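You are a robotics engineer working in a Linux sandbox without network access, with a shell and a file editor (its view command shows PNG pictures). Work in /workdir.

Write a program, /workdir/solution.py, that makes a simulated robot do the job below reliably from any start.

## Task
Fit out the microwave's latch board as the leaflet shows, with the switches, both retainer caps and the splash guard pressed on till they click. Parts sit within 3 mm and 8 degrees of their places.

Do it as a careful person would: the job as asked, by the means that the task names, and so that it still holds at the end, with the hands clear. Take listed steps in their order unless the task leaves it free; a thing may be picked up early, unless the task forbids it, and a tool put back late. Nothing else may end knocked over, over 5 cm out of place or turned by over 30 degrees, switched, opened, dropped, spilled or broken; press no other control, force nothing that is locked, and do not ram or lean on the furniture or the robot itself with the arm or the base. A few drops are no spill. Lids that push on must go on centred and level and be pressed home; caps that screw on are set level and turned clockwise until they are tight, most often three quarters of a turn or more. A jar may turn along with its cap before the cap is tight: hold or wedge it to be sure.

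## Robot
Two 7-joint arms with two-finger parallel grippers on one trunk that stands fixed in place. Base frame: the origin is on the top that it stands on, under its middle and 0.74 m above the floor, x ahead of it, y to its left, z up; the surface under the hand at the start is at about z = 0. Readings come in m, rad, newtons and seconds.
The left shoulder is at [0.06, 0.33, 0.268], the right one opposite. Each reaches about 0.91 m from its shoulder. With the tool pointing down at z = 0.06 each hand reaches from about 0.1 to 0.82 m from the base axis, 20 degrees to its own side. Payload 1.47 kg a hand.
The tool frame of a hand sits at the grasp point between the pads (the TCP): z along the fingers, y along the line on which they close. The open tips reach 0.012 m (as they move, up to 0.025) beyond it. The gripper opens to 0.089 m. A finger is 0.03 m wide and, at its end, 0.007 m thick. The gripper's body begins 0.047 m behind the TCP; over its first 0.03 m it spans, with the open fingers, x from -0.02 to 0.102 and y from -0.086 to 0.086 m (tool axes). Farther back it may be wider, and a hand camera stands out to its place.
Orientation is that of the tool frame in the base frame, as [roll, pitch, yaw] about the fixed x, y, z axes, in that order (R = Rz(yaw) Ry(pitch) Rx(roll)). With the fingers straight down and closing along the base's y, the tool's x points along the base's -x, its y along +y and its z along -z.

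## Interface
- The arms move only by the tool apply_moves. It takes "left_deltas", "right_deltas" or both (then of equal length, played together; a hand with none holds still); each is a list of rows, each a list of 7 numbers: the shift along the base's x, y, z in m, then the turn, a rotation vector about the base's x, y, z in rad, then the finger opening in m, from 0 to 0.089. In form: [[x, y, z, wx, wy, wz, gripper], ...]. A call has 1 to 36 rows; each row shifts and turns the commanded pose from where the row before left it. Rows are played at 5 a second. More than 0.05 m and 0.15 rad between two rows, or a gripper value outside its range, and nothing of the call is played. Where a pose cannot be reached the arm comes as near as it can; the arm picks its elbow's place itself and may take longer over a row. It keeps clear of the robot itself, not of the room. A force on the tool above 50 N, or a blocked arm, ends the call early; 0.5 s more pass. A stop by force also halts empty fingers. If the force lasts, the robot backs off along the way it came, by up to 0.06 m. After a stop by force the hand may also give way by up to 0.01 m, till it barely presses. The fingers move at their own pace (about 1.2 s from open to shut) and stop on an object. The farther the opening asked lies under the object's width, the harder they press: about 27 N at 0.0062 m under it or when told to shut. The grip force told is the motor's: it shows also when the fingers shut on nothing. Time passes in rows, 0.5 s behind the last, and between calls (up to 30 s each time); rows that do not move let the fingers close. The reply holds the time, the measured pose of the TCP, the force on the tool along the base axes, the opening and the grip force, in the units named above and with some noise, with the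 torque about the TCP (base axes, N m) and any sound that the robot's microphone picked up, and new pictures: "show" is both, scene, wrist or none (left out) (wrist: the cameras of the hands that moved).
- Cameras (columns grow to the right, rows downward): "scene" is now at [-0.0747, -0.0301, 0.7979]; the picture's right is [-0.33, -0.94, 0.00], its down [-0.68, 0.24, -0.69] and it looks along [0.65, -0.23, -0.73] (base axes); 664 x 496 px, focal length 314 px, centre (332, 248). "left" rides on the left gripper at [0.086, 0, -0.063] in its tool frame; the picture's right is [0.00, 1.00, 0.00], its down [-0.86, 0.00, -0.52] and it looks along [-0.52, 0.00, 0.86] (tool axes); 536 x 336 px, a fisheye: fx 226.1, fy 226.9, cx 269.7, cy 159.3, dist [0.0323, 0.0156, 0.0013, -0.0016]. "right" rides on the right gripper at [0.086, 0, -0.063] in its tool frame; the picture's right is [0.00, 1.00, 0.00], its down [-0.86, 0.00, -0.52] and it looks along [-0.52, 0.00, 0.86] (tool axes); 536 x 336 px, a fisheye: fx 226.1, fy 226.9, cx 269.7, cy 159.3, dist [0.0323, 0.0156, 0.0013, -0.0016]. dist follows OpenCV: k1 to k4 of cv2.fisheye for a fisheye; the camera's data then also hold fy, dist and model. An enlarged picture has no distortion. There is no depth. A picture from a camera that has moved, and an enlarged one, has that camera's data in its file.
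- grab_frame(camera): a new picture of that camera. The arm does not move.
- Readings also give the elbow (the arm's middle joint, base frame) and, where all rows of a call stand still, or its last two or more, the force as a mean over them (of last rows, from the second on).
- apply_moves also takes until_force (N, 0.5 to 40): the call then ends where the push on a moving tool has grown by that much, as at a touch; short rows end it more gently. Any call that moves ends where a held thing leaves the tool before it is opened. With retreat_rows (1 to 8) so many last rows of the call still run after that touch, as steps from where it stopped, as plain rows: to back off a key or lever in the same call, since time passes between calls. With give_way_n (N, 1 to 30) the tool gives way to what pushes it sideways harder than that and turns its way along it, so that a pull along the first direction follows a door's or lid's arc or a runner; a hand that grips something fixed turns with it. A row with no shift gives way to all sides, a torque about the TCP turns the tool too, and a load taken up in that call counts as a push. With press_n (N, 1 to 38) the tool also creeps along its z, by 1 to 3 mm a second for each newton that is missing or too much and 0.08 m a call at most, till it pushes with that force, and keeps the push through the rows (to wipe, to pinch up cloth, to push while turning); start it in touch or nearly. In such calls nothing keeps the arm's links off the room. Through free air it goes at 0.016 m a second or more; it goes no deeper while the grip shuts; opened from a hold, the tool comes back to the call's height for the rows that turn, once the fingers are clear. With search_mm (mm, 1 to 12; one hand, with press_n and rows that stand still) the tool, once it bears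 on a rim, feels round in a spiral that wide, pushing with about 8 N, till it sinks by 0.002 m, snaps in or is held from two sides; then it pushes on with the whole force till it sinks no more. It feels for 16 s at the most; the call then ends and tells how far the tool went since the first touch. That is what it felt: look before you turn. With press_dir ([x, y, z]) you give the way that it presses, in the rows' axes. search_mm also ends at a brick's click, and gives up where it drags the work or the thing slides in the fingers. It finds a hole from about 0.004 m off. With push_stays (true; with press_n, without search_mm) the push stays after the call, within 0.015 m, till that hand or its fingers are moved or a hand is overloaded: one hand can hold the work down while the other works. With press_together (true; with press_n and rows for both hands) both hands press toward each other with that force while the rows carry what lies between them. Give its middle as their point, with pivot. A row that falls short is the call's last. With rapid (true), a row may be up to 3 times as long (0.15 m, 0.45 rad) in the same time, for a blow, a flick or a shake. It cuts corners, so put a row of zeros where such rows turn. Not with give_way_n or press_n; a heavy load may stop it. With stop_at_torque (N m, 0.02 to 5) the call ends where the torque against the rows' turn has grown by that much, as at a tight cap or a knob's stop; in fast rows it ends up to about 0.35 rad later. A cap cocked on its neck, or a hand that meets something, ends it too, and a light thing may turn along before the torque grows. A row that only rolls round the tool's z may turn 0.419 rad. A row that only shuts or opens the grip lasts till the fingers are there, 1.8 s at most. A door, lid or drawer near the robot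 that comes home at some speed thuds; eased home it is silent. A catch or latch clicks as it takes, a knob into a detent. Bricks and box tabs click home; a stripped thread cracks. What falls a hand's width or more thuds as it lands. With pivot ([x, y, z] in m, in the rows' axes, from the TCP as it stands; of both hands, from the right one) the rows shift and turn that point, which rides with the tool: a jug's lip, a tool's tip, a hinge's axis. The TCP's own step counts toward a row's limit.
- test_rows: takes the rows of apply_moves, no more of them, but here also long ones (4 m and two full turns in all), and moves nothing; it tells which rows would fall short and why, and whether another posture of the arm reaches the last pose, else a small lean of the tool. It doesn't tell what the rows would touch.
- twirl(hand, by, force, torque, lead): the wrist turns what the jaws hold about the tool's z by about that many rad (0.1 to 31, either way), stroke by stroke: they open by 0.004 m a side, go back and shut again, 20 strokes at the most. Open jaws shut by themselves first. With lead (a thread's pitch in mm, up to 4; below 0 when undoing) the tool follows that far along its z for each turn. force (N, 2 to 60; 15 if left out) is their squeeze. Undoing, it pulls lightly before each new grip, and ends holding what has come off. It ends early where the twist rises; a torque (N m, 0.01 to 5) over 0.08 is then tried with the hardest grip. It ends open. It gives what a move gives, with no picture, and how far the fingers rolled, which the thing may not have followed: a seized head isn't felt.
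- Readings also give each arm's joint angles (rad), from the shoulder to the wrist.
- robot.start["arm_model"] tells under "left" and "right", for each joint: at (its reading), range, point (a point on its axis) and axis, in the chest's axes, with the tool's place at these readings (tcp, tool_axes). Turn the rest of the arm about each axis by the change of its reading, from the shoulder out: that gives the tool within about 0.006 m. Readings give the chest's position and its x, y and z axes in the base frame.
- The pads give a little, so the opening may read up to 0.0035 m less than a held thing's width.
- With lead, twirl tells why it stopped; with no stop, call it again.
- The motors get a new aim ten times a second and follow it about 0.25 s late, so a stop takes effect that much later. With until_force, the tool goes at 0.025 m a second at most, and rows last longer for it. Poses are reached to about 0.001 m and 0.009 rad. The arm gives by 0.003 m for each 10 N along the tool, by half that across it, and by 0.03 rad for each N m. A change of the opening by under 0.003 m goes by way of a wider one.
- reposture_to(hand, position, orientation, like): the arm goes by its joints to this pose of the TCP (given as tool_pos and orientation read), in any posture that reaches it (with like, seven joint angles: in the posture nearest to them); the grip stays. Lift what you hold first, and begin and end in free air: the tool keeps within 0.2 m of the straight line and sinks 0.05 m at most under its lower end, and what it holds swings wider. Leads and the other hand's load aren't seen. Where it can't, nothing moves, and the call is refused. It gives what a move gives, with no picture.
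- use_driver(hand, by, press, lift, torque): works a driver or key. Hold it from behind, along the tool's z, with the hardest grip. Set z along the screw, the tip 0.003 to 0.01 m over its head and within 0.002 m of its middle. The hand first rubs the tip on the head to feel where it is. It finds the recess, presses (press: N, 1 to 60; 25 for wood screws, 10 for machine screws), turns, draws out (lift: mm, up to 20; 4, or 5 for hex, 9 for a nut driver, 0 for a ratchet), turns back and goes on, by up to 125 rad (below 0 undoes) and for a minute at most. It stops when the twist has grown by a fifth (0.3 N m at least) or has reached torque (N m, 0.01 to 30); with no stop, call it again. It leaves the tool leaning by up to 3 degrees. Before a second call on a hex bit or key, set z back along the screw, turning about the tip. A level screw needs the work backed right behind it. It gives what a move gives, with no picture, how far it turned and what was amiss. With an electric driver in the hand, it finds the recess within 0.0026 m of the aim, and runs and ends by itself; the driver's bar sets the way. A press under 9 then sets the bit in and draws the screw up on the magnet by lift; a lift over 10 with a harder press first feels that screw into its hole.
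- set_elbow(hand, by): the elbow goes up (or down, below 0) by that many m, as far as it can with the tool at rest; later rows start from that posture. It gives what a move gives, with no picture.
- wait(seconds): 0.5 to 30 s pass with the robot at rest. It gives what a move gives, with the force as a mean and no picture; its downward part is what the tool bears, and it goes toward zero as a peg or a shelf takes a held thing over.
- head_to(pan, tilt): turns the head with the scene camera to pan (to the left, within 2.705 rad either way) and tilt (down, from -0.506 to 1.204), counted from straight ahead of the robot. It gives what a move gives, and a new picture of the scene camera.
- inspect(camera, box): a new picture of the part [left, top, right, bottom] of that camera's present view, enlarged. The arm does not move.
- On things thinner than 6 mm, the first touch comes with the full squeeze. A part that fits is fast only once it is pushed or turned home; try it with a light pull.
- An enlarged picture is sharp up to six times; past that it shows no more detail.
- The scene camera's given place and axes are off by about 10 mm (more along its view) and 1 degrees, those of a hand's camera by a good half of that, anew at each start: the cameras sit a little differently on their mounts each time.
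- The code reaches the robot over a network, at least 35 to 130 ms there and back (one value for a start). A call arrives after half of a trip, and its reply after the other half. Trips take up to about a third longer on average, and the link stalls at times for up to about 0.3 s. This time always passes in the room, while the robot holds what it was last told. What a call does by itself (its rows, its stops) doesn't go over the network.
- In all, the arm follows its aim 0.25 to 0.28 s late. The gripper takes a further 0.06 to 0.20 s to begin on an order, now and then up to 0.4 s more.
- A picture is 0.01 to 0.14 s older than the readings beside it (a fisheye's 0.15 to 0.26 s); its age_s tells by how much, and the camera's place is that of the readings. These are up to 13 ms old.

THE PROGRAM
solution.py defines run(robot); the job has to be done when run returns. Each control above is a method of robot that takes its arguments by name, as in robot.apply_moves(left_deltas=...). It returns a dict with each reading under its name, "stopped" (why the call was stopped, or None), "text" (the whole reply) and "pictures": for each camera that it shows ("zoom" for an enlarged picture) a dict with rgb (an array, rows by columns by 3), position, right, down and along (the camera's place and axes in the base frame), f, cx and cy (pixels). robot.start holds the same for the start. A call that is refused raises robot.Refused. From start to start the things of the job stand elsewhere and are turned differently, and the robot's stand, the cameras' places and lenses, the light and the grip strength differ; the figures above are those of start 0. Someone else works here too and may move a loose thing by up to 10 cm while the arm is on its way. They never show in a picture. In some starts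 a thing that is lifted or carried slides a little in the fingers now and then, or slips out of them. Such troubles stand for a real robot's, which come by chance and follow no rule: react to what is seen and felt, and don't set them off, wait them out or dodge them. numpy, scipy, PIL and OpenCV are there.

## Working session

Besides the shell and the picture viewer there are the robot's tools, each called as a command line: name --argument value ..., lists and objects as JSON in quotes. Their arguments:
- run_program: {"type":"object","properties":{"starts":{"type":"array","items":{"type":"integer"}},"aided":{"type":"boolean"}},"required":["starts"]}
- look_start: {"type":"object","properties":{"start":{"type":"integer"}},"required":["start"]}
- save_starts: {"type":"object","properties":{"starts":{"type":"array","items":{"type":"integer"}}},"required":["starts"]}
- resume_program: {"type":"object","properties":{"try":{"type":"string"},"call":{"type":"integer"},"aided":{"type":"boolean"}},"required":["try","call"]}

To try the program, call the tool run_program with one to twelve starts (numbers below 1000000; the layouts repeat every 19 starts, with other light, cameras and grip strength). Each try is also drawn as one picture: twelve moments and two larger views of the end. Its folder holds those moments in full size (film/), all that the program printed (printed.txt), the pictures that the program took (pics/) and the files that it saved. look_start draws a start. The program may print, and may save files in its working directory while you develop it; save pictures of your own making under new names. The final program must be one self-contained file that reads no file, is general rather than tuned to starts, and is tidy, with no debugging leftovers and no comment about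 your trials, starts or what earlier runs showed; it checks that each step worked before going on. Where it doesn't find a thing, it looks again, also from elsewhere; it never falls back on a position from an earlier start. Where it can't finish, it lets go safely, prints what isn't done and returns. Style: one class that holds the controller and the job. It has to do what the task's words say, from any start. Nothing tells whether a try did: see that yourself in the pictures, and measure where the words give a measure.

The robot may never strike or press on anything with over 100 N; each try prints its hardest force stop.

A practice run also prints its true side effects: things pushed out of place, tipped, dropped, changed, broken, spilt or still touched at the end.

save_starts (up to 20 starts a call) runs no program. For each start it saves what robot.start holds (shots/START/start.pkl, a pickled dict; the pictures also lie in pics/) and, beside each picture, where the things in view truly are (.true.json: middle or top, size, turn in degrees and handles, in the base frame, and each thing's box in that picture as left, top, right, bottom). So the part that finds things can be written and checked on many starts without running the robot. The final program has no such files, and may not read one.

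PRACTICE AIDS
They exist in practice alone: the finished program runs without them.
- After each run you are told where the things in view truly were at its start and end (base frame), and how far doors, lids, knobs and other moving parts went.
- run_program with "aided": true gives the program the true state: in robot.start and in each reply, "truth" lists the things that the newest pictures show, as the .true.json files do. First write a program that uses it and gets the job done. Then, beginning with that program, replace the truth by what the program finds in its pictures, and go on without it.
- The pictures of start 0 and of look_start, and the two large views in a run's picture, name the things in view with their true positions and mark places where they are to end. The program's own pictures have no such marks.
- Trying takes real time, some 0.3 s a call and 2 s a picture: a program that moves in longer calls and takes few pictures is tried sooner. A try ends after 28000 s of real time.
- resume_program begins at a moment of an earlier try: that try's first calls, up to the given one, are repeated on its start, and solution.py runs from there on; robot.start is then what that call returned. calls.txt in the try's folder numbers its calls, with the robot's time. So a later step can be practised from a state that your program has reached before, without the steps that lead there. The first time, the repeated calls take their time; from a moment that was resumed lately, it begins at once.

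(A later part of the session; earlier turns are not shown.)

```bash
cd /workdir && cat src/c_vision.py src/d_parts.py
```

```text
# ---------------------------------------------------------------- pictures

def camera_of(picture):
    axes = np.array([picture["right"], picture["down"], picture["along"]]).T
    return pose(picture["position"], Rotation.from_matrix(axes).as_matrix())


def view_of(picture, camera, tool=None, opening=None):
    """A picture without distortion, with its camera's pose and the pose of the hand that bears it."""
    image = np.asarray(picture["rgb"], np.float32)
    return Record(image=cv2.GaussianBlur(image, (0, 0), 0.8), camera=camera, focal=picture["f"],
                  centre=np.array([picture["cx"], picture["cy"]]), tool=tool, opening=opening)


def project(view, points):
    local = (points - view.camera[:3, 3]) @ view.camera[:3, :3]
    return local[..., :2] / np.maximum(local[..., 2:], 1e-3) * view.focal + view.centre


def rays(view, pixels):
    flat = (pixels - view.centre) / view.focal
    return unit(np.concatenate([flat, np.ones_like(flat[..., :1])], -1) @ view.camera[:3, :3].T)


def on_level(view, pixels, height):
    """Where the rays through these pixels meet a level plane."""
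    eye, way = view.camera[:3, 3], rays(view, pixels)
    return eye + way * (height - eye[2]) / np.minimum(way[..., 2:], -1e-3)


def fisheye_pixel(lens, local):
    off_axis = np.hypot(local[0], local[1]) + 1e-9
    theta = np.arctan2(off_axis, local[2])
    bent = theta * np.polyval([*lens["dist"][::-1], 1], theta ** 2)
    return np.array([lens["cx"], lens["cy"]]) + np.array([lens["f"], lens["fy"]]) * bent * local[:2] / off_axis


def in_picture(view, pixels, margin=0):
    return ((pixels >= margin) & (pixels < np.array(view.image.shape[1::-1]) - 1 - margin)).all(-1)


def sample(image, pixels):
    """The image's values at an array of pixel places, interpolated."""
    flat = pixels.reshape(-1, 2).astype(np.float32)
    padded = np.resize(flat, (len(flat) // 1024 + 1, 1024, 2))
    values = cv2.remap(image, padded, None, cv2.INTER_LINEAR, borderMode=cv2.BORDER_REPLICATE)
    return values.reshape(-1, *image.shape[2:])[:len(flat)].reshape(*pixels.shape[:-1], *image.shape[2:])


def behind_hand(view, points):
    """Which of the points the camera's own hand hides."""
    if view.tool is None:
        return np.zeros(len(points), bool)
    into_tool = inverse(view.tool)
    hand = finger_shape(view.opening, view.opening) + HAND_BODY[:1]
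    return hidden(hand, apply(into_tool, points), apply(into_tool, view.camera[:3, 3]))


def level_grid(frame, lo, hi, step):
    """A grid of base points in the xy plane of a frame; rows run along its x, columns along its y."""
    x, y = np.meshgrid(*(np.arange(a, b + step / 2, step) for a, b in zip(lo, hi)), indexing="ij")
    return apply(frame, np.stack([x, y, 0 * x], -1))


def normal_steps(view, points, tangents):
    """The pixels of points on edges, and the unit steps across those edges in the picture."""
    pixels = project(view, points)
    along = unit(project(view, points + 0.1 * MM * tangents) - pixels)
    return pixels, along[..., ::-1] * [1, -1]


def edge_contrast(view, points, tangents, step=1.0):
    """How much the colour changes across the edges at these points."""
    pixels, across = normal_steps(view, points, tangents)
    change = sample(view.image, pixels + step * across) - sample(view.image, pixels - step * across)
    return np.linalg.norm(change, axis=-1) * in_picture(view, pixels)


def match_edges(thing, where, view, reach):
    """For each visible edge sample of a model, the nearest strong edge within reach pixels."""
    edges = visible_edges(thing, apply(inverse(where), view.camera[:3, 3]))
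    points = apply(where, edges.place)
    pixels, across = normal_steps(view, points, edges.tangent @ where[:3, :3].T)
    keep = in_picture(view, pixels, reach + 3) & ~behind_hand(view, points)
    pixels, across = pixels[keep], across[keep]
    offsets = np.arange(-reach - 1.5, reach + 1.6, 0.5)
    line = pixels[:, None] + offsets[:, None] * across[:, None]
    along = across[:, None, ::-1] * [1, -1]
    profile = sum(sample(view.image, line + k * along) for k in (-1.5, 0, 1.5)) / 3
    slope = np.linalg.norm(profile[:, 2:] - profile[:, :-2], axis=2)
    left, middle, right = slope[:, :-2], slope[:, 1:-1], slope[:, 2:]
    offsets = offsets[2:-2]
    merit = middle * ((middle >= right) & (middle > left)) * np.exp(-(offsets / reach) ** 2)
    best = np.arange(len(pixels)), merit.argmax(1)
    curve = np.minimum(left[best] - 2 * middle[best] + right[best], -1e-6)
    found = merit[best] > 0
    miss = offsets[best[1]] + 0.25 * (left[best] - right[best]) / curve * found
    return Record(place=edges.place[keep], across=across, hit=pixels + miss[:, None] * across,
                  miss=miss, strength=middle[best] * found, rim=edges.rim[keep])


def edge_misses(view, where, match):
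    return ((project(view, apply(where, match.place)) - match.hit) * match.across).sum(1)


def robust_step(misses, state, trust, spread, scale, rounds=3):
    """Refines a state so that misses(state) is small; spread is each entry's prior deviation."""
    prior = np.diag(3 / np.asarray(spread, float) ** 2)
    start, first = state, misses(state)
    slopes = np.stack([(misses(state + 1e-6 * e) - first) / 1e-6 for e in np.eye(len(state))], 1)
    for _ in range(rounds):
        miss = first + slopes @ (state - start)
        weight = trust / (1 + (miss / scale) ** 2)
        state = state - np.linalg.solve(slopes.T @ (slopes * weight[:, None]) + prior,
                                        slopes.T @ (weight * miss) + prior @ state)
    return state


def fit_edges(thing, where, views, reaches, spread, about=None):
    """Moves a model's pose till its edges lie on those of the pictures.

    The reaches are lengths on the thing. The pose shifts and turns along the axes of the frame about.
    """
    about = where if about is None else about
    rest = inverse(about) @ where
    state = np.zeros(6)
    for reach in reaches:
        where = about @ twist(state) @ rest
        sizes = [reach * v.focal / np.linalg.norm(where[:3, 3] - v.camera[:3, 3]) + 1 for v in views]
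        matches = [match_edges(thing, where, v, size) for v, size in zip(views, sizes)]
        trust = np.concatenate([np.minimum(m.strength / 8, 1) ** 2 for m in matches])

        def misses(s):
            return np.concatenate([edge_misses(v, about @ twist(s) @ rest, m) for v, m in zip(views, matches)])

        state = robust_step(misses, state, trust, spread, max(0.6, np.mean(sizes) / 4))
    return about @ twist(state) @ rest


# ---------------------------------------------------------------- finding the board and the stand

def match_board(view, around, reach, yaws, step, margin):
    """The board's likeliest level pose near a point, and how well the picture fits it (1 at best)."""
    outline = FIXTURE[0].hi[:2] + margin
    flat = level_grid(pose(), -outline, outline, step)
    template = np.zeros(flat.shape, np.float32) + (120, 125, 120)
    for shape, colour in ((JOB_BOARD, (75, 105, 135)), (FIXTURE, (60, 62, 70)), (PLATE, (220, 210, 190))):
        template[((flat >= shape[0].lo) & (flat <= shape[0].hi))[..., :2].all(-1)] = colour
    template = cv2.GaussianBlur(template.astype(np.float32), (0, 0), 1)
    best = (-1, None)
    for yaw in yaws:
        points = level_grid(pose(around, yaw * EZ), -outline - reach, outline + reach, step)
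        image = sample(view.image, project(view, points))
        _, score, _, (column, row) = cv2.minMaxLoc(cv2.matchTemplate(image, template, cv2.TM_CCOEFF_NORMED))
        if score > best[0]:
            corner = pose(points[row, column], yaw * EZ)
            best = (score, corner @ pose([*outline, 0]))
    return best


def match_board_closely(view, board):
    """Where the board seems to be in a hand camera's view, whose height may be off too."""
    yaws = np.arctan2(board[1, 0], board[0, 0]) + np.arange(-4, 4.1, 1.6) * DEG
    return max((match_board(view, board[:3, 3] + lift * EZ, 0.05, yaws, 1.5 * MM, 0.006)
                for lift in np.arange(-24, 25, 4) * MM), key=lambda found: found[0])


def stand_lines():
    """Points and tangents along the edges of the stand that show from above and behind."""
    points, tangents = [], []
    side, top, back = STAND_HALF_WIDTH * EY, np.array([-STAND_LEAN, 0, STAND_HEIGHT]), -STAND_DEPTH * EX
    lines = [(-side, side), (top - side, top + side), (back - side, back + side)]
    lines += [(s, s + end) for s in (side, -side) for end in (top, back)]
    for a, b in lines:
        points.append(np.linspace(a, b, 18)[1:-1])
        tangents.append(np.tile(unit(b - a), (16, 1)))
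    return np.vstack(points), np.vstack(tangents)


def match_stand(view, board):
    """The leaflet stand's likeliest pose behind the board, and the share of its edges that show."""
    points, tangents = stand_lines()
    lo, hi, steps = np.array([-0.2, -0.3, -0.15]), np.array([-0.05, 0.3, 0.15]), np.array([6 * MM, 8 * MM, 0.025])
    for width in (2.0, 1.0):
        trials = grid(lo / steps, hi / steps, 1) * steps
        scores = np.zeros(len(trials))
        for yaw in np.unique(trials[:, 2]):
            these = trials[:, 2] == yaw
            turned = board @ pose(-PLATE_HEIGHT * EZ, yaw * EZ)
            moved = apply(turned, points) + ((trials[these] * [1, 1, 0]) @ board[:3, :3].T)[:, None]
            contrast = edge_contrast(view, moved, tangents @ turned[:3, :3].T, width)
            scores[these] = np.minimum(contrast / 40, 1).mean(1)
        best = trials[scores.argmax()]
        lo, hi, steps = best - 1.5 * steps, best + 1.5 * steps, steps / 3
    return scores.max(), board @ pose([best[0], best[1], -PLATE_HEIGHT], best[2] * EZ)


def fit_mount(found, mount, board, board_is_free):
    """Fits a hand camera's mount, its focal length and the board's pose to (view, rough board pose) pairs.

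    Each view's pose may also be off a little by itself, as the readings are.
    """
    views = [v for v, _ in found]
    focals = [v.focal for v in views]
    loose = [0.03, 0.03, 0.0004, 0.0005, 0.0005, 0.1] if board_is_free else [1e-4] * 6
    spread = [0.008] * 3 + [0.015] * 3 + loose + [0.002] + ([0.2 * MM] * 3 + [0.001] * 3) * len(views)

    def place(state):
        for k, view in enumerate(views):
            view.camera = view.tool @ twist(state[13 + 6 * k:]) @ mount @ twist(state)
            view.focal = focals[k] * (1 + state[12])
        return board @ twist(state[6:])

    marks = grid(PLATE[0].lo * [1, 1, 0], PLATE[0].hi, 0.04)
    seen = [project(v, apply(where, marks)) for v, where in found]

    def mark_misses(state):
        where = place(state)
        return np.concatenate([(project(v, apply(where, marks)) - s).ravel() for v, s in zip(views, seen)])

    state = np.zeros(len(spread))
    for _ in range(2):
        state = robust_step(mark_misses, state, 0.1, spread, 8)
    for reach in (12, 9, 7, 5, 3, 2, 2):
        matches = [match_edges(BOARD, place(state), v, reach) for v in views]

        def misses(state):
            where = place(state)
            return np.concatenate([edge_misses(v, where, m) for v, m in zip(views, matches)])

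        trust = np.concatenate([np.minimum(m.strength / 20, 1) ** 2 for m in matches])
        state = robust_step(misses, state, trust / 4, spread, max(0.4, reach / 4))
    return mount @ twist(state), 1 + state[12], place(state), np.median(np.abs(misses(state)))


# ---------------------------------------------------------------- finding the parts

JOB_BOARD_TINT, PLATE_TINT = (0.75, 0.875, 1.02), (1.6, 1.55, 1.5)
SHADES = np.float32([[1, 0, -1], [-0.5, 1, -0.5], [1 / 3, 1 / 3, 1 / 3]]).T


def tinted(view):
    """The view with its purple cast brought out, which tells the guard and the floor from the mat."""
    purple = view.image @ np.float32([2, -4, 2])
    return Record(**{**vars(view), "image": np.dstack([view.image, cv2.GaussianBlur(purple, (0, 0), 1)])})


def match_table_edge(views, board):
    """A frame on the table's far edge, with x pointing off the table."""
    line = np.linspace(-0.4 * EY, 0.4 * EY, 60)
    views = [tinted(v) for v in views]

    def contrast(frame):
        return np.median(np.max([edge_contrast(v, apply(frame, line), frame[:3, 1], 2.5) for v in views], 0))

    return max((board @ pose([x, 0, -PLATE_HEIGHT], yaw * EZ)
                for x, yaw in product(np.arange(0.175, 0.4, 0.003), np.arange(-0.06, 0.061, 0.01))), key=contrast)


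def colour_masks(view, place, covers=()):
    """Where each of the parts' colours shows in a view, and where such a colour could not be told.

    The colours are taken relative to the mat's. Covers are (shape, pose) pairs to be disregarded.
    """
    size = view.image.shape[1::-1]
    pixels = (grid((0, 0), np.array(size) // 4 - 1, 1) + 0.5) * size / (np.array(size) // 4) - 0.5
    floor, eye = on_level(view, pixels, 0), view.camera[:3, 3]

    def behind(shape, frame):
        return hidden(shape, apply(inverse(frame), floor), apply(inverse(frame), eye))

    def full(flags):
        coarse = flags.reshape(size[0] // 4, size[1] // 4).T.astype(np.uint8)
        return cv2.resize(cv2.dilate(coarse, np.ones((3, 3))), size, interpolation=cv2.INTER_NEAREST) > 0

    sight = floor + (eye - floor) * np.minimum(np.arange(0, STAND_HEIGHT, 0.02) / eye[2], 1)[:, None, None]
    blind = behind_hand(view, floor) | (stand_distance(apply(inverse(place.stand), sight)).min(0) < 0.008)
    for shape, frame in covers:
        blind |= behind(shape, frame)
    plate, fixture = behind(PLATE, place.board), behind(FIXTURE, place.board)
    dull = blind | (fixture & ~plate) | (apply(inverse(place.table_edge), floor)[:, 0] > -2 * MM)
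    shades = np.log(cv2.GaussianBlur(view.image, (0, 0), 1) + 3) @ SHADES
    tints = np.where(plate[:, None], PLATE_TINT, np.where(behind(JOB_BOARD, place.board)[:, None], JOB_BOARD_TINT, 1))
    mat = np.median((sample(shades, pixels) - np.log(tints) @ SHADES)[~dull | dull.all()], 0)
    warmth, greenness, light = np.moveaxis(shades - mat, -1, 0)
    neutral = (np.abs(warmth) < 0.2) & (np.abs(greenness) < 0.1)
    purple = neutral & (cv2.blur(greenness, (3, 3)) < -0.016)
    blind, dull = full(blind), full(dull)
    tests = dict(red=((greenness < -0.17) & (warmth > 0.1), blind),
                 green=((greenness > 0.22) & (warmth < 0.25), blind),
                 yellow=((greenness > 0.17) & (warmth > 0.6), blind),
                 blue=((warmth < -0.5) & (light > -1.5), blind),
                 black=((purple & (light < -0.1)) | (neutral & (light < -0.6)) | ((light < -0.85) & (warmth < 0.2)), dull),
                 grey=(purple, dull))
    return {name: (shows & ~unknown, unknown) for name, (shows, unknown) in tests.items()}


def blobs(mask, thinnest, gap=3):
    """The outlines of a mask's patches, with small gaps closed and without what is thinner than so many pixels."""
    mask = mask.astype(np.uint8)
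    for operation, size in ((cv2.MORPH_CLOSE, gap), (cv2.MORPH_OPEN, thinnest)):
        mask = cv2.morphologyEx(mask, operation, cv2.getStructuringElement(cv2.MORPH_ELLIPSE, (int(size) | 1,) * 2))
    return [c[:, 0].astype(np.float32) for c in cv2.findContours(mask, cv2.RETR_EXTERNAL, cv2.CHAIN_APPROX_NONE)[0]]


def sightings(view, place, covers=()):
    """The patches in a view that may be parts, with their colours, places, areas and outlines."""
    masks, found = colour_masks(view, place, covers), []
    pixel = MM * view.focal / np.linalg.norm(place.board[:3, 3] - view.camera[:3, 3])
    for colour, (mask, unknown) in masks.items():
        thinnest, least, most = dict(grey=(12, 2200, 9000), black=(6, 60, 1500)).get(colour, (3, 90, 2500))
        for pixels in blobs(mask, thinnest * pixel, 4 * pixel):
            level = next((z for z in (PLATE_HEIGHT, 0.012)
                          if ground_room(place.board, on_level(view, pixels.mean(0), z - MM)) < 0), 0)
            outline = on_level(view, pixels, level + (0.014 if colour == "grey" else 0.006))
            flat = (outline[:, :2] / MM).astype(np.float32)
            area, (middle, sides, turn) = cv2.contourArea(flat), cv2.minAreaRect(flat)
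            if least < area < most and (100 < max(sides) < 230) == (colour == "grey"):
                found.append(Record(colour=colour, spot=np.r_[np.array(middle) * MM, outline[0, 2]],
                                    area=area * MM ** 2, outline=outline, name=None, where=None, doubtful=False,
                                    yaw=turn * DEG + (sides[0] > sides[1]) * np.pi / 2))
    return found


def merge_sightings(found):
    """One sighting for each patch; dark patches on the guard or on a coloured part are doubtful."""
    kept = []
    for new in sorted(found, key=lambda f: (f.colour == "black", -f.area)):
        on = [old.colour for old in kept
              if cv2.pointPolygonTest(cv2.convexHull(old.outline[:, :2].astype(np.float32)), new.spot[:2], True) > -2 * MM]
        new.doubtful = new.colour == "black" and bool(on)
        if new.colour not in on:
            kept.append(new)
    return kept


def touching_planes(view, outline, unknown):
    """The outward normals and offsets of planes through the eye that touch an outline."""
    hull = cv2.approxPolyDP(cv2.convexHull(outline), 1.5, True)[:, 0]
    sides = np.roll(hull, -1, 0) - hull
    sides = sides[np.argsort(-np.linalg.norm(sides, axis=1))[:6]]
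    ways = np.vstack([[heading(a)[:2] for a in np.arange(12) * 30 * DEG], unit(sides[:, ::-1] * [1, -1])])
    touch = outline[(outline @ ways.T).argmax(0)]
    sure = in_picture(view, touch, 2) & (sample(unknown.astype(np.float32), touch + 3 * ways) == 0)
    normals = unit(np.cross(rays(view, touch + ways[:, ::-1] * [-1, 1]), rays(view, touch)))[sure]
    return np.column_stack([normals, normals @ view.camera[:3, 3]])


def fit_hull(hull, planes, around):
    """Poses in which a convex hull touches the planes, the best first."""
    middle, size = (hull.max(0) + hull.min(0)) / 2, np.linalg.norm(np.ptp(hull, axis=0))
    hull, normals, offsets = hull - middle, planes[:, :3], planes[:, 3]
    turns = Rotation.random(500, random_state=1)
    places = around + np.random.default_rng(1).normal(0, 4 * MM, (len(turns), 3))
    for scale, kept in zip(np.geomspace(size / 5, 0.7 * MM, 12), np.linspace(500, 150, 12).astype(int)):
        corner = hull @ turns.as_matrix().transpose(0, 2, 1)
        corner = np.take_along_axis(corner, (normals @ corner.transpose(0, 2, 1)).argmax(2)[..., None], 1)
        miss = offsets - ((corner + places[:, None]) * normals).sum(2)
        slopes = np.concatenate([np.broadcast_to(normals, corner.shape), np.cross(corner, normals)], 2)
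        weighted = slopes.transpose(0, 2, 1) / (1 + (miss / scale) ** 2)[:, None]
        damping = np.diag([0.1] * 3 + [(2 * scale) ** 2] * 3)
        step = np.linalg.solve(weighted @ slopes + damping, weighted @ miss[..., None])[..., 0]
        order = np.argsort(np.log1p((miss / scale) ** 2).sum(1))[:kept]
        places, turns = (places + step[:, :3])[order], (Rotation.from_rotvec(step[:, 3:]) * turns)[order]
    return [pose(p, turn) @ pose(-middle) for p, turn in zip(places, turns.as_matrix())]


def edge_support(thing, where, views):
    """The share of a model's visible edge samples that lie on edges of the pictures."""
    shares = []
    for view in views:
        pixel = 0.5 * MM * view.focal / np.linalg.norm(where[:3, 3] - view.camera[:3, 3])
        match = match_edges(thing, where, view, pixel + 2)
        shares.append(np.minimum(match.strength / 5, 1) * np.exp(-(match.miss / (0.6 * pixel + 0.7)) ** 2))
    shares = np.concatenate(shares)
    return shares.sum() / (len(shares) + 30)


def ground_room(board, points):
    """How far points are from the table, the job board and the latch board."""
    return np.minimum(points[..., 2], distance(JOB_BOARD + FIXTURE[:1] + PLATE, apply(inverse(board), points)))


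def silhouette(kind, where, view):
    """The pixels that a part's coloured body covers."""
    covered = np.zeros(view.image.shape[:2], np.uint8)
    for points in kind.lumps:
        pixels = np.clip(project(view, apply(where, points)), -4000, 4000).round().astype(np.int32)
        cv2.fillConvexPoly(covered, cv2.convexHull(pixels), 1)
    return covered > 0


def apart(kind, a, b):
    """How far apart the corners of a part are in two poses; a round part's spin does not count."""
    marks = kind.model.corners * ([0, 0, 1] if kind.round else 1)
    return np.linalg.norm(apply(a, marks) - apply(b, marks), axis=1).max()


def patches_of(kind, views, place, around, covers=()):
    """In each view, the patch of a part's colour that is nearest to a point."""
    patches = []
    for view in views:
        mask, unknown = colour_masks(view, place, covers)[kind.colour]
        pixel = view.focal / np.linalg.norm(around - view.camera[:3, 3])
        outlines = [c for c in blobs(mask, kind.thinnest * pixel)
                    if cv2.contourArea(c) > 0.15 * kind.area * pixel ** 2]
        if outlines:
            outline = min(outlines, key=lambda c: np.linalg.norm(c.mean(0) - project(view, around)))
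            inside = cv2.fillPoly(np.zeros(mask.shape, np.uint8), [outline.astype(np.int32)], 1) > 0
            patches.append(Record(view=view, outline=outline, inside=inside, unknown=unknown))
    return patches


def patch_overlap(kind, where, patches):
    """How well a part's silhouettes cover the patches (1 at best)."""
    pairs = [(silhouette(kind, where, p.view) & ~p.unknown, p.inside) for p in patches]
    return sum(np.count_nonzero(a & b) / np.count_nonzero(a | b) for a, b in pairs) / max(len(pairs), 1)


def sharpened(kind, views):
    return [tinted(v) for v in views] if kind.colour == "grey" else views


def set_on_ground(kind, where, board):
    """A pose that is nearly level, or nearly on the ground, is taken to be so."""
    centre = pose(apply(where, kind.middle[:3, 3]))
    level = centre @ pose(turn=swing(where[:3, 2], EZ * np.sign(where[2, 2]))) @ inverse(centre) @ where
    for guess in (level, where):
        room = ground_room(board, apply(guess, kind.model.corners)).min()
        change = apply(guess, kind.hull) - apply(where, kind.hull)
        if max(np.abs(change).max(), abs(room)) < 1.6 * MM:
            return shifted(guess, -room * EZ)
    return where


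def search_pose(kind, views, place, around, covers=()):
    """The pose of a part near a point, how well it fits the views (1 at best), and its lead over other poses."""
    patches = patches_of(kind, views, place, around, covers)
    planes = [touching_planes(p.view, p.outline, p.unknown) for p in patches]
    if len(planes) < 2 or sum(map(len, planes)) < 16:
        return None, 0, 0
    views = sharpened(kind, views)

    def overlap(where):
        return patch_overlap(kind, where, patches)

    def merit(where):
        sunk = -ground_room(place.board, apply(where, kind.model.corners)).min()
        return (2 * edge_support(kind.model, where, views) + overlap(where)) / 3 - 20 * max(0, sunk - 2 * MM)

    def refined(guesses, reaches):
        fits = [fit_edges(kind.model, g, views, np.array(reaches) * MM, [3 * MM] * 3 + [0.2] * 3, g @ kind.middle)
                for g in guesses]
        return sorted(((merit(where), where) for where in fits), key=lambda fit: -fit[0])

    def distinct(poses, count):
        kept = []
        for where in poses:
            if len(kept) < count and all(apart(kind, where @ f, k) > 3 * MM for k in kept for f in kind.alike):
                kept.append(where)
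        return kept

    guesses = sorted(distinct(fit_hull(kind.hull, np.vstack(planes), around), 20), key=overlap, reverse=True)
    centre, length = apply(guesses[0], kind.middle[:3, 3]), guesses[0][:3, 1]
    across = unit(np.cross(length, EZ))
    level = pose(centre, np.array([across, length, np.cross(across, length)]).T)
    rolled = [level @ pose(turn=end * EZ) @ pose(turn=roll * EY) @ inverse(kind.middle)
              for end, roll in product((0, np.pi), np.arange(16) * np.pi / 8)]
    fits = refined(distinct(guesses[:5] + rolled, 40), (3.5, 2.2))
    fits = refined(distinct([where for _, where in fits], 6), (2.0, 1.2))
    fits = refined([where @ flip for where in distinct([where for _, where in fits], 2) for flip in kind.flips],
                   (1.2, 0.7, 0.4))
    best, where = fits[0]
    rivals = [m for m, other in fits if all(apart(kind, other @ f, where) > 4 * MM for f in kind.same)]
    if kind.round and abs(where[2, 2]) < 0.99:
        across = unit(np.cross(where[:3, 2], EZ))
        where = pose(where[:3, 3], np.array([across, np.cross(where[:3, 2], across), where[:3, 2]]).T)
    return set_on_ground(kind, where, place.board), best, best - max(rivals, default=0)
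```

```bash
cd /workdir && cat src/e_grips.py
```

```text
# ---------------------------------------------------------------- the kinds of part and their grips

STEEPEST_LEAN = 62 * DEG


def pinch(centre, axis, width):
    """Two opposite faces of a part that the pads can hold."""
    return Record(centre=np.array(centre) * MM, axis=np.array(axis, float), width=width * MM)


def grip_on(place, approach, sideways=0.0, depth=0.0):
    """The tool's pose in the part's frame, with the pinch so far off the pad's middle and behind its tip."""
    turn = np.array([np.cross(place.axis, approach), place.axis, approach]).T
    return Record(tool=pose(place.centre, turn) @ pose([-sideways, 0, depth - tip_reach(place.width)]),
                  width=place.width, weakness=0.1 * abs(sideways) / 0.012 + 0.2 * max(0, 1 - depth / 0.006))


def both_ways(places):
    return [Record(**{**vars(p), "axis": sign * p.axis}) for p in places for sign in (1, -1)]


def kind_of(shape, colour, area, pinches, depth, flips=(), alike=0, same=0, is_round=False):
    """A kind of part. It is mounted by its first pinch (a round one by any level pinch), so deep behind the tips.

    Half turns about the flips' axes are easily mistaken: the first ones keep the outline alike, or all the same.
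    """
    body = [s for s in solids(shape) if s.paint == "body"]
    hull = corners(body)
    size = np.linalg.norm(np.ptp(hull, axis=0))
    middle = pose((hull.max(0) + hull.min(0)) / 2)
    turns = [middle @ pose(turn=np.pi * axis) @ inverse(middle) for axis in (0 * EX, *flips)]
    inner = grid(hull.min(0), hull.max(0), MM)
    mounting = [p for p in pinches if p.axis[2] == 0] if is_round else pinches[:1]
    return Record(model=model(shape, 0.7 * MM + size / 75), hull=hull, lumps=[corners([s]) for s in body],
                  points=skin(shape, 1.5 * MM + size / 100), size=size, middle=middle, colour=colour, area=area * MM ** 2,
                  thinnest=MM + size / 35, mass=inner[distance(shape, inner) <= 0].mean(0), round=is_round,
                  flips=turns, alike=turns[:alike + 1], same=turns[:same + 1], pinches=both_ways(pinches),
                  mounting=[grip_on(p, -EZ, 0, depth * MM) for p in both_ways(mounting)],
                  bounds=[box(*np.ravel([inner.min(0) / MM - 2.5, inner.max(0) / MM + 2.5], "F"))])


SWITCH_PINCHES = [pinch((1, 2, 5.05), EX, 17.95), pinch((1, 7, 5.05), EX, 17.95), pinch((0, 4.4, 5.05), EY, 36.75),
                  pinch((0, 0, 5.05), EZ, 10.1), pinch((0, 8, 5.05), EZ, 10.1)]
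KINDS = {colour: kind_of(SWITCH, colour, 500, SWITCH_PINCHES, 3.0, (EX, EY, EZ), 3)
         for colour in ("black", "red", "blue")}
KINDS["yellow"] = kind_of(SHORT_LEVER, "yellow", 450, [
    pinch((0, 0, 4.75), EX, 14.1), pinch((0, -11.6, 4.5), EY, 37.35), pinch((0, 0, 4.75), EZ, 9.5),
    pinch((-5.45, -26.1, 4.25), EX, 18.9), pinch((0, -25, 4.25), EZ, 8.5)], 2.7)
KINDS["green"] = kind_of(LONG_LEVER, "green", 1000, [
    pinch((0, 0, 4.75), EX, 14.1), pinch((0, 0, 4.25), EY, 74), pinch((0, 0, 4.75), EZ, 9.5),
    pinch((-5.4, -33, 4.25), EX, 18.8), pinch((-5.4, 33, 4.25), EX, 18.8)], 2.7, (EX,), 1, 1)
KINDS["cap"] = kind_of(CAP, "black", 210, [pinch((0, 0, 5.5), heading(a * DEG), 14.8) for a in range(0, 180, 20)]
                       + [pinch((0, 0, 5.75), EZ, 11.5)], 3.0, (EX,), 1, is_round=True)
KINDS["guard"] = kind_of(GUARD, "grey", 5500, [
    pinch((-0.4, 0, 21), EX, 6.6), pinch((0, 0, 13.65), EX, 27.2), pinch((9, 0, 13.65), EZ, 2.7),
    pinch((-12.8, 0, 5), EX, 1.6), pinch((-0.4, 0, 21), EY, 50)], 4.0, (EZ,))

for _n, _e, _s in (("black", (12, 18), 1), ("red", (12, 18), 1), ("blue", (12, 18), 1), ("yellow", (8, 8), 0), ("green", (8, 8), 0), ("cap", (18, 22), 1), ("guard", (18, 22), 1)):
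    KINDS[_n].presses, KINDS[_n].snaps = _e, _s

# The leaflet's steps: each part and the place of its frame on the latch board, in millimetres.
STEPS = [(name, (-15.1, y - 4.0, 0)) for name, y in zip(("black", "red", "blue"), STATIONS)]
STEPS += [(name, (14, y, 0)) for name, y in zip(("yellow", "green"), LEVER_POSTS)]
STEPS += [("cap", (14, y, 10)) for y in LEVER_POSTS] + [("guard", (-17.15, 0, 0))]


@lru_cache
def all_grips(name):
    grips = []
    for place, turn in product(KINDS[name].pinches, np.arange(0, 360, 10) * DEG):
        approach = pose(turn=turn * place.axis)[:3, :3] @ (EX if place.axis[2] else EZ)
        grips += [grip_on(place, approach, sideways * MM, depth * MM)
                  for sideways, depth in product((0, -7, 7, -12.5, 12.5), (2.5, 4.5, 7))]
    return grips


def grip_fits(kind, grip):
    """Whether the hand touches nothing of the part but the pinched faces."""
    points = apply(inverse(grip.tool), kind.points)
    hand = finger_shape(grip.width, grip.width + 6 * MM) + HAND_BODY[:1]
    beside = np.abs(points[:, 1]) > grip.width / 2 + 0.3 * MM
    return (distance(hand, points[beside]) > 1.6 * MM).all() and (distance(HAND_BODY, points) > 0.01).all()


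@lru_cache
def hand_corners(opening_mm):
    return corners(HAND_BODY + finger_shape(opening_mm * MM - 0.006, opening_mm * MM))


@lru_cache
def hand_cover(width, gap):
    """The hand's shape and points on it, with the fingers sweeping a gap on either side of a part."""
    shape = finger_shape(width, width + 2 * gap) + HAND_BODY
    return Record(shape=shape, points=np.vstack([skin(shape[:4], 3.5 * MM), skin(shape[4:], 0.02)]))


@lru_cache
def toppling(name):
    """The directions in a part that point down when it stands on an edge or a face.

    With each comes the direction that points down once it has toppled, and the worst tilt that may be left.
    """
    points = KINDS[name].model.corners - KINDS[name].mass
    hull, downs = ConvexHull(points), [-EZ]
    normals = hull.equations[:, :3]
    arcs = [np.linspace(a, b, int(angle(a, b) / 0.06) + 2) for a, near in zip(normals, hull.neighbors) for b in normals[near]]
    for down in sorted(unit(np.vstack(arcs)), key=lambda way: (points @ way).max()):
        if (np.array(downs) @ down).max() < np.cos(3 * DEG):
            downs.append(down)
    downs = np.array(downs)
    near = downs @ downs.T > np.cos(11 * DEG)
    lower = np.where(near, (downs @ points.T).max(1), np.inf).argmin(1)
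    for _ in range(6):
        lower = lower[lower]
    return downs, downs[lower], np.where(near, np.arccos(np.clip(-downs[lower, 2], -1, 1)), 0).max(1)


def turning_plans(name, where):
    """Pairs of a grip and the part's downward direction at release, those that right it best first."""
    kind, (downs, rests, tilts) = KINDS[name], toppling(name)
    reach = (downs @ kind.model.corners.T).max(1)
    fall = np.arccos(np.clip((downs * rests).sum(1), -1, 1))
    stays = (rests @ where[2, :3] < -np.cos(15 * DEG)) & (tilts > 20 * DEG)
    plans = []
    for grip in all_grips(name):
        lean = np.arccos(np.clip(-where[2, :3] @ grip.tool[:3, 2], -1, 1))
        hand = apply(grip.tool, hand_corners(round(grip.width / MM) + 6)) if lean < STEEPEST_LEAN else None
        if hand is not None and apply(where, hand)[:, 2].min() > MM:
            leans = np.arccos(np.clip(downs @ grip.tool[:3, 2], -1, 1))
            costs = (tilts + 0.7 * fall ** 2 + 0.25 * (leans ** 2 + lean ** 2) + grip.weakness
                     + 0.5 * np.abs(downs @ grip.tool[:3, 1]) + stays)
            costs[(leans > STEEPEST_LEAN) | ((downs @ hand.T).max(1) > reach - 0.8 * MM)] = np.inf
            best = costs.argmin()
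            if np.isfinite(costs[best]):
                plans.append(Record(cost=costs[best], grip=grip, down=downs[best], rest=rests[best], tilt=tilts[best]))
    return sorted(plans, key=lambda plan: plan.cost)
```

```bash
cd /workdir && cat src/m_motion.py
```

```text
# ---------------------------------------------------------------- the controller and the job

HANDS = ("left", "right")
TRAVEL_HEIGHT = 0.11
CLUTTER_HEIGHT = 0.058
SAFE_GAP = 0.010


def fail(reason):
    raise RuntimeError(reason)


class LatchBoardJob:
    """Drives both arms and the cameras through the steps of the leaflet."""

    def __init__(self, robot):
        self.robot = robot
        self.readings = robot.start
        self.clicks = 0
        self.hands = HANDS
        self.board = self.stand = self.table_edge = self.scene = None
        self.parts, self.mounted, self.false_spots, self.failed_grips = [], [], [], []
        self.scene_fix = np.eye(4)
        chest = pose(robot.start["chest position"], np.array(robot.start["chest axes"]).T)
        self.arms = {}
        for hand in HANDS:
            data = robot.start["arm_model"][hand]
            self.arms[hand] = Record(
                chest=chest, points=np.array(data["point"]), axes=unit(np.array(data["axis"])),
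                zero=np.array(data["at"]), limits=np.array(data["range"]),
                tool=pose(data["tcp"], Rotation.from_matrix(np.array(data["tool_axes"]).T).as_matrix()),
                shoulder=apply(chest, np.array(data["point"][0])), side=1 if hand == "left" else -1,
                lens=robot.start["pictures"][hand], mount=CAMERA_MOUNT, zoom=1.0, calibrated=False,
                opening=OPEN, load=None)

    # ------------------------------------------------------------ readings and moves

    def tool(self, hand):
        turn = Rotation.from_euler("xyz", self.readings[hand + "_orientation"])
        return pose(self.readings[hand + "_tool_pos"], turn.as_matrix())

    def joints(self, hand):
        return np.array(self.readings[hand + "_joint angles"])

    def width(self, hand):
        return self.readings[hand + "_gripper_width"]

    def force(self, hand):
        return np.array(self.readings[hand + "_ft_force"])

    def note(self, reply):
        self.readings = reply
        heard = str(reply.get("heard", ""))
        self.clicks += heard.count("snap") - heard.count("pop")
        return reply["stopped"]

    def play(self, hand, steps, opening=None, rest=0, **options):
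        """Plays six-number steps and some rows of rest; returns why the arm stopped early, or None."""
        arm = self.arms[hand]
        arm.opening = arm.opening if opening is None else float(np.clip(opening, 0, OPEN))
        rows = [[*map(float, step), arm.opening] for step in [*steps, *np.zeros((rest, 6))]]
        for first in range(0, len(rows), 36):
            stopped = self.note(self.robot.apply_moves(**{hand + "_deltas": rows[first:first + 36]}, **options))
            if stopped:
                return stopped
        return None

    def move(self, hand, goal, stride=0.03, **options):
        """Moves the tool straight to a pose near by."""
        tool = self.tool(hand)
        step = np.r_[goal[:3, 3] - tool[:3, 3], turn_between(tool, goal)]
        count = int(max(np.linalg.norm(step[:3]) / stride, np.linalg.norm(step[3:]) / 0.12)) + 1
        return self.play(hand, [step / count] * count, **options)

    def feel_to(self, hand, goal, force=3):
        """Moves slowly toward a pose till the tool touches something; returns how far it stays short."""
        for _ in range(4):
            start = self.tool(hand)[:3, 3]
            stopped = self.move(hand, goal, stride=3 * MM, until_force=force)
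            if not stopped:
                return 0.0
            short = np.linalg.norm(goal[:3, 3] - self.tool(hand)[:3, 3])
            if short < 5 * MM or np.linalg.norm(self.tool(hand)[:3, 3] - start) < 1.5 * MM:
                break
        return short

    def azimuth(self, hand, position):
        ahead = position - self.arms[hand].shoulder
        return np.arctan2(ahead[1], ahead[0])

    def hand_points(self, hand, tool):
        arm = self.arms[hand]
        points = hand_skin(round(max(arm.opening, self.width(hand)) / MM / 4 + 0.5) * 4)
        if arm.load is not None:
            points = np.vstack([points, apply(arm.load.where, arm.load.kind.model.corners)])
        return apply(tool, points)

    def hand_room(self, hand, tool):
        return stand_distance(apply(inverse(self.stand), self.hand_points(hand, tool))).min()

    def arm_room(self, hand, joints):
        """How far the arm is from the leaflet stand and from the things on the table."""
        centres, radii = arm_balls(self.arms[hand], joints)
        gaps = np.minimum(stand_distance(apply(inverse(self.stand), centres)), centres[:, 2] - 0.03)
        return (gaps - radii).min()

    def posture(self, hand, goal, onward=()):
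        """Joint angles for a pose from which rows can go on through further poses safely, or None."""
        if min(self.hand_room(hand, tool) for tool in (goal, *onward)) < SAFE_GAP:
            return None
        arm, ahead = self.arms[hand], self.azimuth(hand, goal[:3, 3])
        spin = wrap(yaw_and_lean(goal)[0] - ahead)
        joints = solve_arm(arm, [-arm.side * ahead, 0.1, 0, 2.2, 0, 0.85, arm.side * spin], goal)
        swivel = np.array([1, 0, -1, 0, 0, 0, 0])
        best, most = None, SAFE_GAP
        while joints is not None and most < 0.03 and joints[0] < 1.8:
            trail = [joints]
            for tool in onward:
                trail.append(None if trail[-1] is None else solve_arm(arm, trail[-1], tool))
            if trail[-1] is not None:
                room = min(self.arm_room(hand, q) for q in (joints - 0.25 * swivel, *trail))
                if room > most:
                    best, most = joints, room + 3 * MM
            joints = solve_arm(arm, joints + 0.3 * swivel, goal, first_free=1)
        return best

    def sweep_is_clear(self, hand, start, end):
        """Whether the arm can go straight by its joints from one posture to another."""
        way = np.linspace(start, end, int(np.abs(end - start).max() / 0.15) + 5)
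        tools = [arm_frames(self.arms[hand], q)[2] for q in way]
        track = np.array([tool[:3, 3] for tool in tools])
        stray = np.linalg.norm(track[:, None] - np.linspace(track[0], track[-1], 20), axis=2).min(1)
        if stray.max() > 0.18 or track[:, 2].min() < track[[0, -1], 2].min() - 0.04:
            return False
        rooms = np.array([[self.arm_room(hand, q), self.hand_room(hand, tool),
                           self.hand_points(hand, tool)[:, 2].min() - CLUTTER_HEIGHT]
                          for q, tool in zip(way, tools)])
        return (rooms >= np.minimum([SAFE_GAP, SAFE_GAP, 4 * MM], rooms[[0, -1]].min(0) - 2 * MM)).all()

    def stopovers(self, hand, here, goal):
        """Upright poses above and between two poses, and in front of the stand, the nearest first."""
        start, end, front = here[:3, 3], goal[:3, 3], apply(self.board, 0.08 * EX)
        spins = [np.clip(wrap(yaw_and_lean(t)[0] - self.azimuth(hand, t[:3, 3])), -2.5, 2.5) for t in (goal, here)]
        spots = [(start + end) / 2, start, end, front]
        spots += [np.array([front[0], p[1], 0]) for p in spots[:3]]
        places = [np.array([p[0], p[1], z]) for p, z in product(spots, (0.16, 0.24, 0.33))]
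        places.sort(key=lambda p: np.linalg.norm(p - start) + np.linalg.norm(p - end))
        return [tool_pose(p, self.azimuth(hand, p) + spin) for p, spin in product(places, spins)]

    def route(self, hand, goal, end):
        """The (pose, joint angles) stops on a safe way to a posture, or None."""
        here = self.joints(hand)
        if self.sweep_is_clear(hand, here, end):
            return [(goal, end)]
        reached, near_end = [(here, [])], []
        for stop in self.stopovers(hand, self.tool(hand), goal):
            like = self.posture(hand, stop)
            if like is None:
                continue
            way = next((way for q, way in reached if self.sweep_is_clear(hand, q, like)), None)
            to_end = self.sweep_is_clear(hand, like, end)
            if way is None:
                near_end += [(stop, like)] * bool(to_end)
                continue
            way = way + [(stop, like)]
            last = [] if to_end else next(([s] for s in near_end if self.sweep_is_clear(hand, like, s[1])), None)
            if last is not None:
                return way + last + [(goal, end)]
            reached.append((like, way))
        return None

    def rise(self, hand):
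        """Lifts a hand that is down among the things straight up out of them."""
        lack = CLUTTER_HEIGHT - self.hand_points(hand, self.tool(hand))[:, 2].min()
        if lack > 3 * MM:
            stopped = self.move(hand, shifted(self.tool(hand), (lack + 5 * MM) * EZ), stride=0.012)
            if stopped:
                fail(f"the {hand} hand could not be lifted: {stopped}")

    def set_opening(self, hand, opening):
        """Moves the fingers and waits till they are there."""
        if abs(self.arms[hand].opening - min(opening, OPEN)) > 0.1 * MM:
            self.play(hand, [], opening, rest=2)

    def reposture(self, hand, goal, like):
        """Takes the arm by its joints to a pose; False if the robot refuses."""
        orientation = Rotation.from_matrix(goal[:3, :3]).as_euler("xyz")
        try:
            stopped = self.note(self.robot.reposture_to(hand=hand, position=goal[:3, 3].tolist(),
                                                        orientation=orientation.tolist(), like=like.tolist()))
        except self.robot.Refused:
            return False
        if stopped:
            fail(f"the {hand} arm was stopped on its way: {stopped}")
        return True

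    def reach(self, hand, goal, onward=()):
        """Takes the tool through free air to the goal; False if there is no safe way."""
        end = self.posture(hand, goal, onward)
        if end is None:
            return False
        self.rise(hand)
        stops = self.route(hand, goal, end)
        return stops is not None and all(self.reposture(hand, *stop) for stop in stops)

    def travel(self, hand, goal, onward=()):
        if not self.reach(hand, goal, onward):
            fail(f"the {hand} arm has no safe way")

    def park(self, hand):
        """Takes a hand out of the head camera's view and out of the other hand's way."""
        side = self.arms[hand].side
        place = np.array([0.38, 0.5 * side, 0.30])
        if np.linalg.norm(self.tool(hand)[:3, 3] - place) > 0.02:
            spin = np.clip(side * self.joints(hand)[6], -2.1, 2.1)
            self.travel(hand, tool_pose(place, self.azimuth(hand, place) + spin))

    # ------------------------------------------------------------ cameras

    def window(self, hand, tool, target, radius):
        """The box of the hand camera's picture that shows a ball, or None if the ball is out of view."""
        arm = self.arms[hand]
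        local = apply(inverse(tool @ arm.mount), target)
        middle = fisheye_pixel(arm.lens, local)
        size = np.array(arm.lens["rgb"].shape[1::-1])
        half = np.clip(arm.lens["f"] * np.arctan(radius / np.linalg.norm(local)), 42, 0.45 * size[1])
        inside = np.clip(middle, half + 1, size - half - 1)
        if np.abs(inside - middle).max() > 0.35 * half:
            return None
        return [int(v) for v in (*(inside - half), *(inside + half))]

    def look(self, hand, target, radius):
        """An enlarged picture of the hand's camera round a target."""
        self.note(self.robot.wait(seconds=0.5))
        arm, tool = self.arms[hand], self.tool(hand)
        window = self.window(hand, tool, target, radius) or fail("the target is out of the camera's view")
        picture = self.robot.inspect(camera=hand, box=window)["pictures"]["zoom"]
        view = view_of(picture, tool @ arm.mount, tool, self.width(hand))
        view.focal *= arm.zoom
        return view

    def viewpoints(self, hand, target, radius, wishes):
        """For each wish (shift, yaw, lean), goes to the nearest pose that can see the target."""
        self.set_opening(hand, OPEN)
        ahead = self.azimuth(hand, target)
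        if self.arms[hand].side * self.joints(hand)[6] > 0:
            wishes = wishes[::-1]
        for shift, yaw, lean in wishes:
            options = sorted(product((0, 0.04, 0.08, 0.13), np.arange(8) * 45 * DEG, (0, -0.4, 0.4, -0.8, 0.8)),
                             key=lambda o: o[0] + 0.08 * abs(o[2]))
            for away, toward, turned in [o for o in options if o[0] or not o[1]]:
                tool = tool_pose(target + shift + away * heading(ahead + toward), ahead + yaw + turned, lean)
                if self.can_see(hand, tool, target, radius) and self.reach(hand, tool):
                    yield self.look(hand, target, radius)
                    break

    def can_see(self, hand, tool, target, radius):
        view = Record(tool=tool, camera=tool @ self.arms[hand].mount, opening=OPEN)
        near = target + min(0.6 * radius, 0.025) * np.array([EX, -EX, EY, -EY, 0 * EZ])
        sight = np.linspace(target, view.camera[:3, 3], 12)
        return (self.window(hand, tool, target, radius) is not None and not behind_hand(view, near).any()
                and stand_distance(apply(inverse(self.stand), sight)).min() > 0)

    def scene_view(self, picture):
        return view_of(picture, self.scene_fix @ camera_of(picture))

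    def find_board(self):
        """Finds the latch board and the leaflet stand with the head camera."""
        for pan in (self.readings["head pan, tilt"][0], 0.0, -0.5, 0.5):
            reply = self.robot.head_to(pan=float(pan), tilt=0.95)
            self.note(reply)
            self.scene = reply["pictures"]["scene"]
            view = self.scene_view(self.scene)
            score, board = match_board(view, [0.45, 0, PLATE_HEIGHT], 0.45, np.arange(-180, 180, 6) * DEG, 5 * MM, 0.06)
            yaws = np.arctan2(board[1, 0], board[0, 0]) + np.arange(-5, 5.1, 0.5) * DEG
            _, board = match_board(view, board[:3, 3], 0.02, yaws, 2 * MM, 0.03)
            shown, stand = match_stand(view, board)
            if score > 0.62 and shown > 0.5:
                self.board, self.stand = board, stand
                return
        fail("the board and its leaflet were not found")

    def calibrate(self, hand):
        """Measures how the hand's camera is mounted and, with the first hand, where the board is."""
        arm, first = self.arms[hand], not any(a.calibrated for a in self.arms.values())
        ahead = heading(self.azimuth(hand, self.board[:3, 3]))
        left = np.cross(EZ, ahead)
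        wishes = [(0.12 * EZ + 0.03 * left, -2.0, 0 * EZ), (0.11 * EZ - 0.06 * left, -0.7, 0.3 * ahead),
                  (0.13 * EZ + 0.03 * ahead, 0.0, 0 * EZ), (0.11 * EZ + 0.06 * left, 0.7, -0.3 * ahead),
                  (0.12 * EZ - 0.03 * left, 2.0, 0 * EZ)]
        views = list(self.viewpoints(hand, self.board[:3, 3], 0.14, wishes if first else wishes[::2]))
        found = [(v, *match_board_closely(v, self.board)) for v in views]
        found = [(v, where) for v, score, where in found if score > 0.5]
        if len(found) < (3 if first else 2):
            fail(f"the {hand} camera does not see the board")
        mount, zoom, board, miss = fit_mount(found, arm.mount, self.board, first)
        if miss > 0.6:
            fail(f"the {hand} camera could not be calibrated")
        arm.mount, arm.zoom, arm.calibrated = mount, arm.zoom * zoom, True
        correction = board @ inverse(self.board)
        self.board, self.stand, self.scene_fix = board, correction @ self.stand, correction @ self.scene_fix
```

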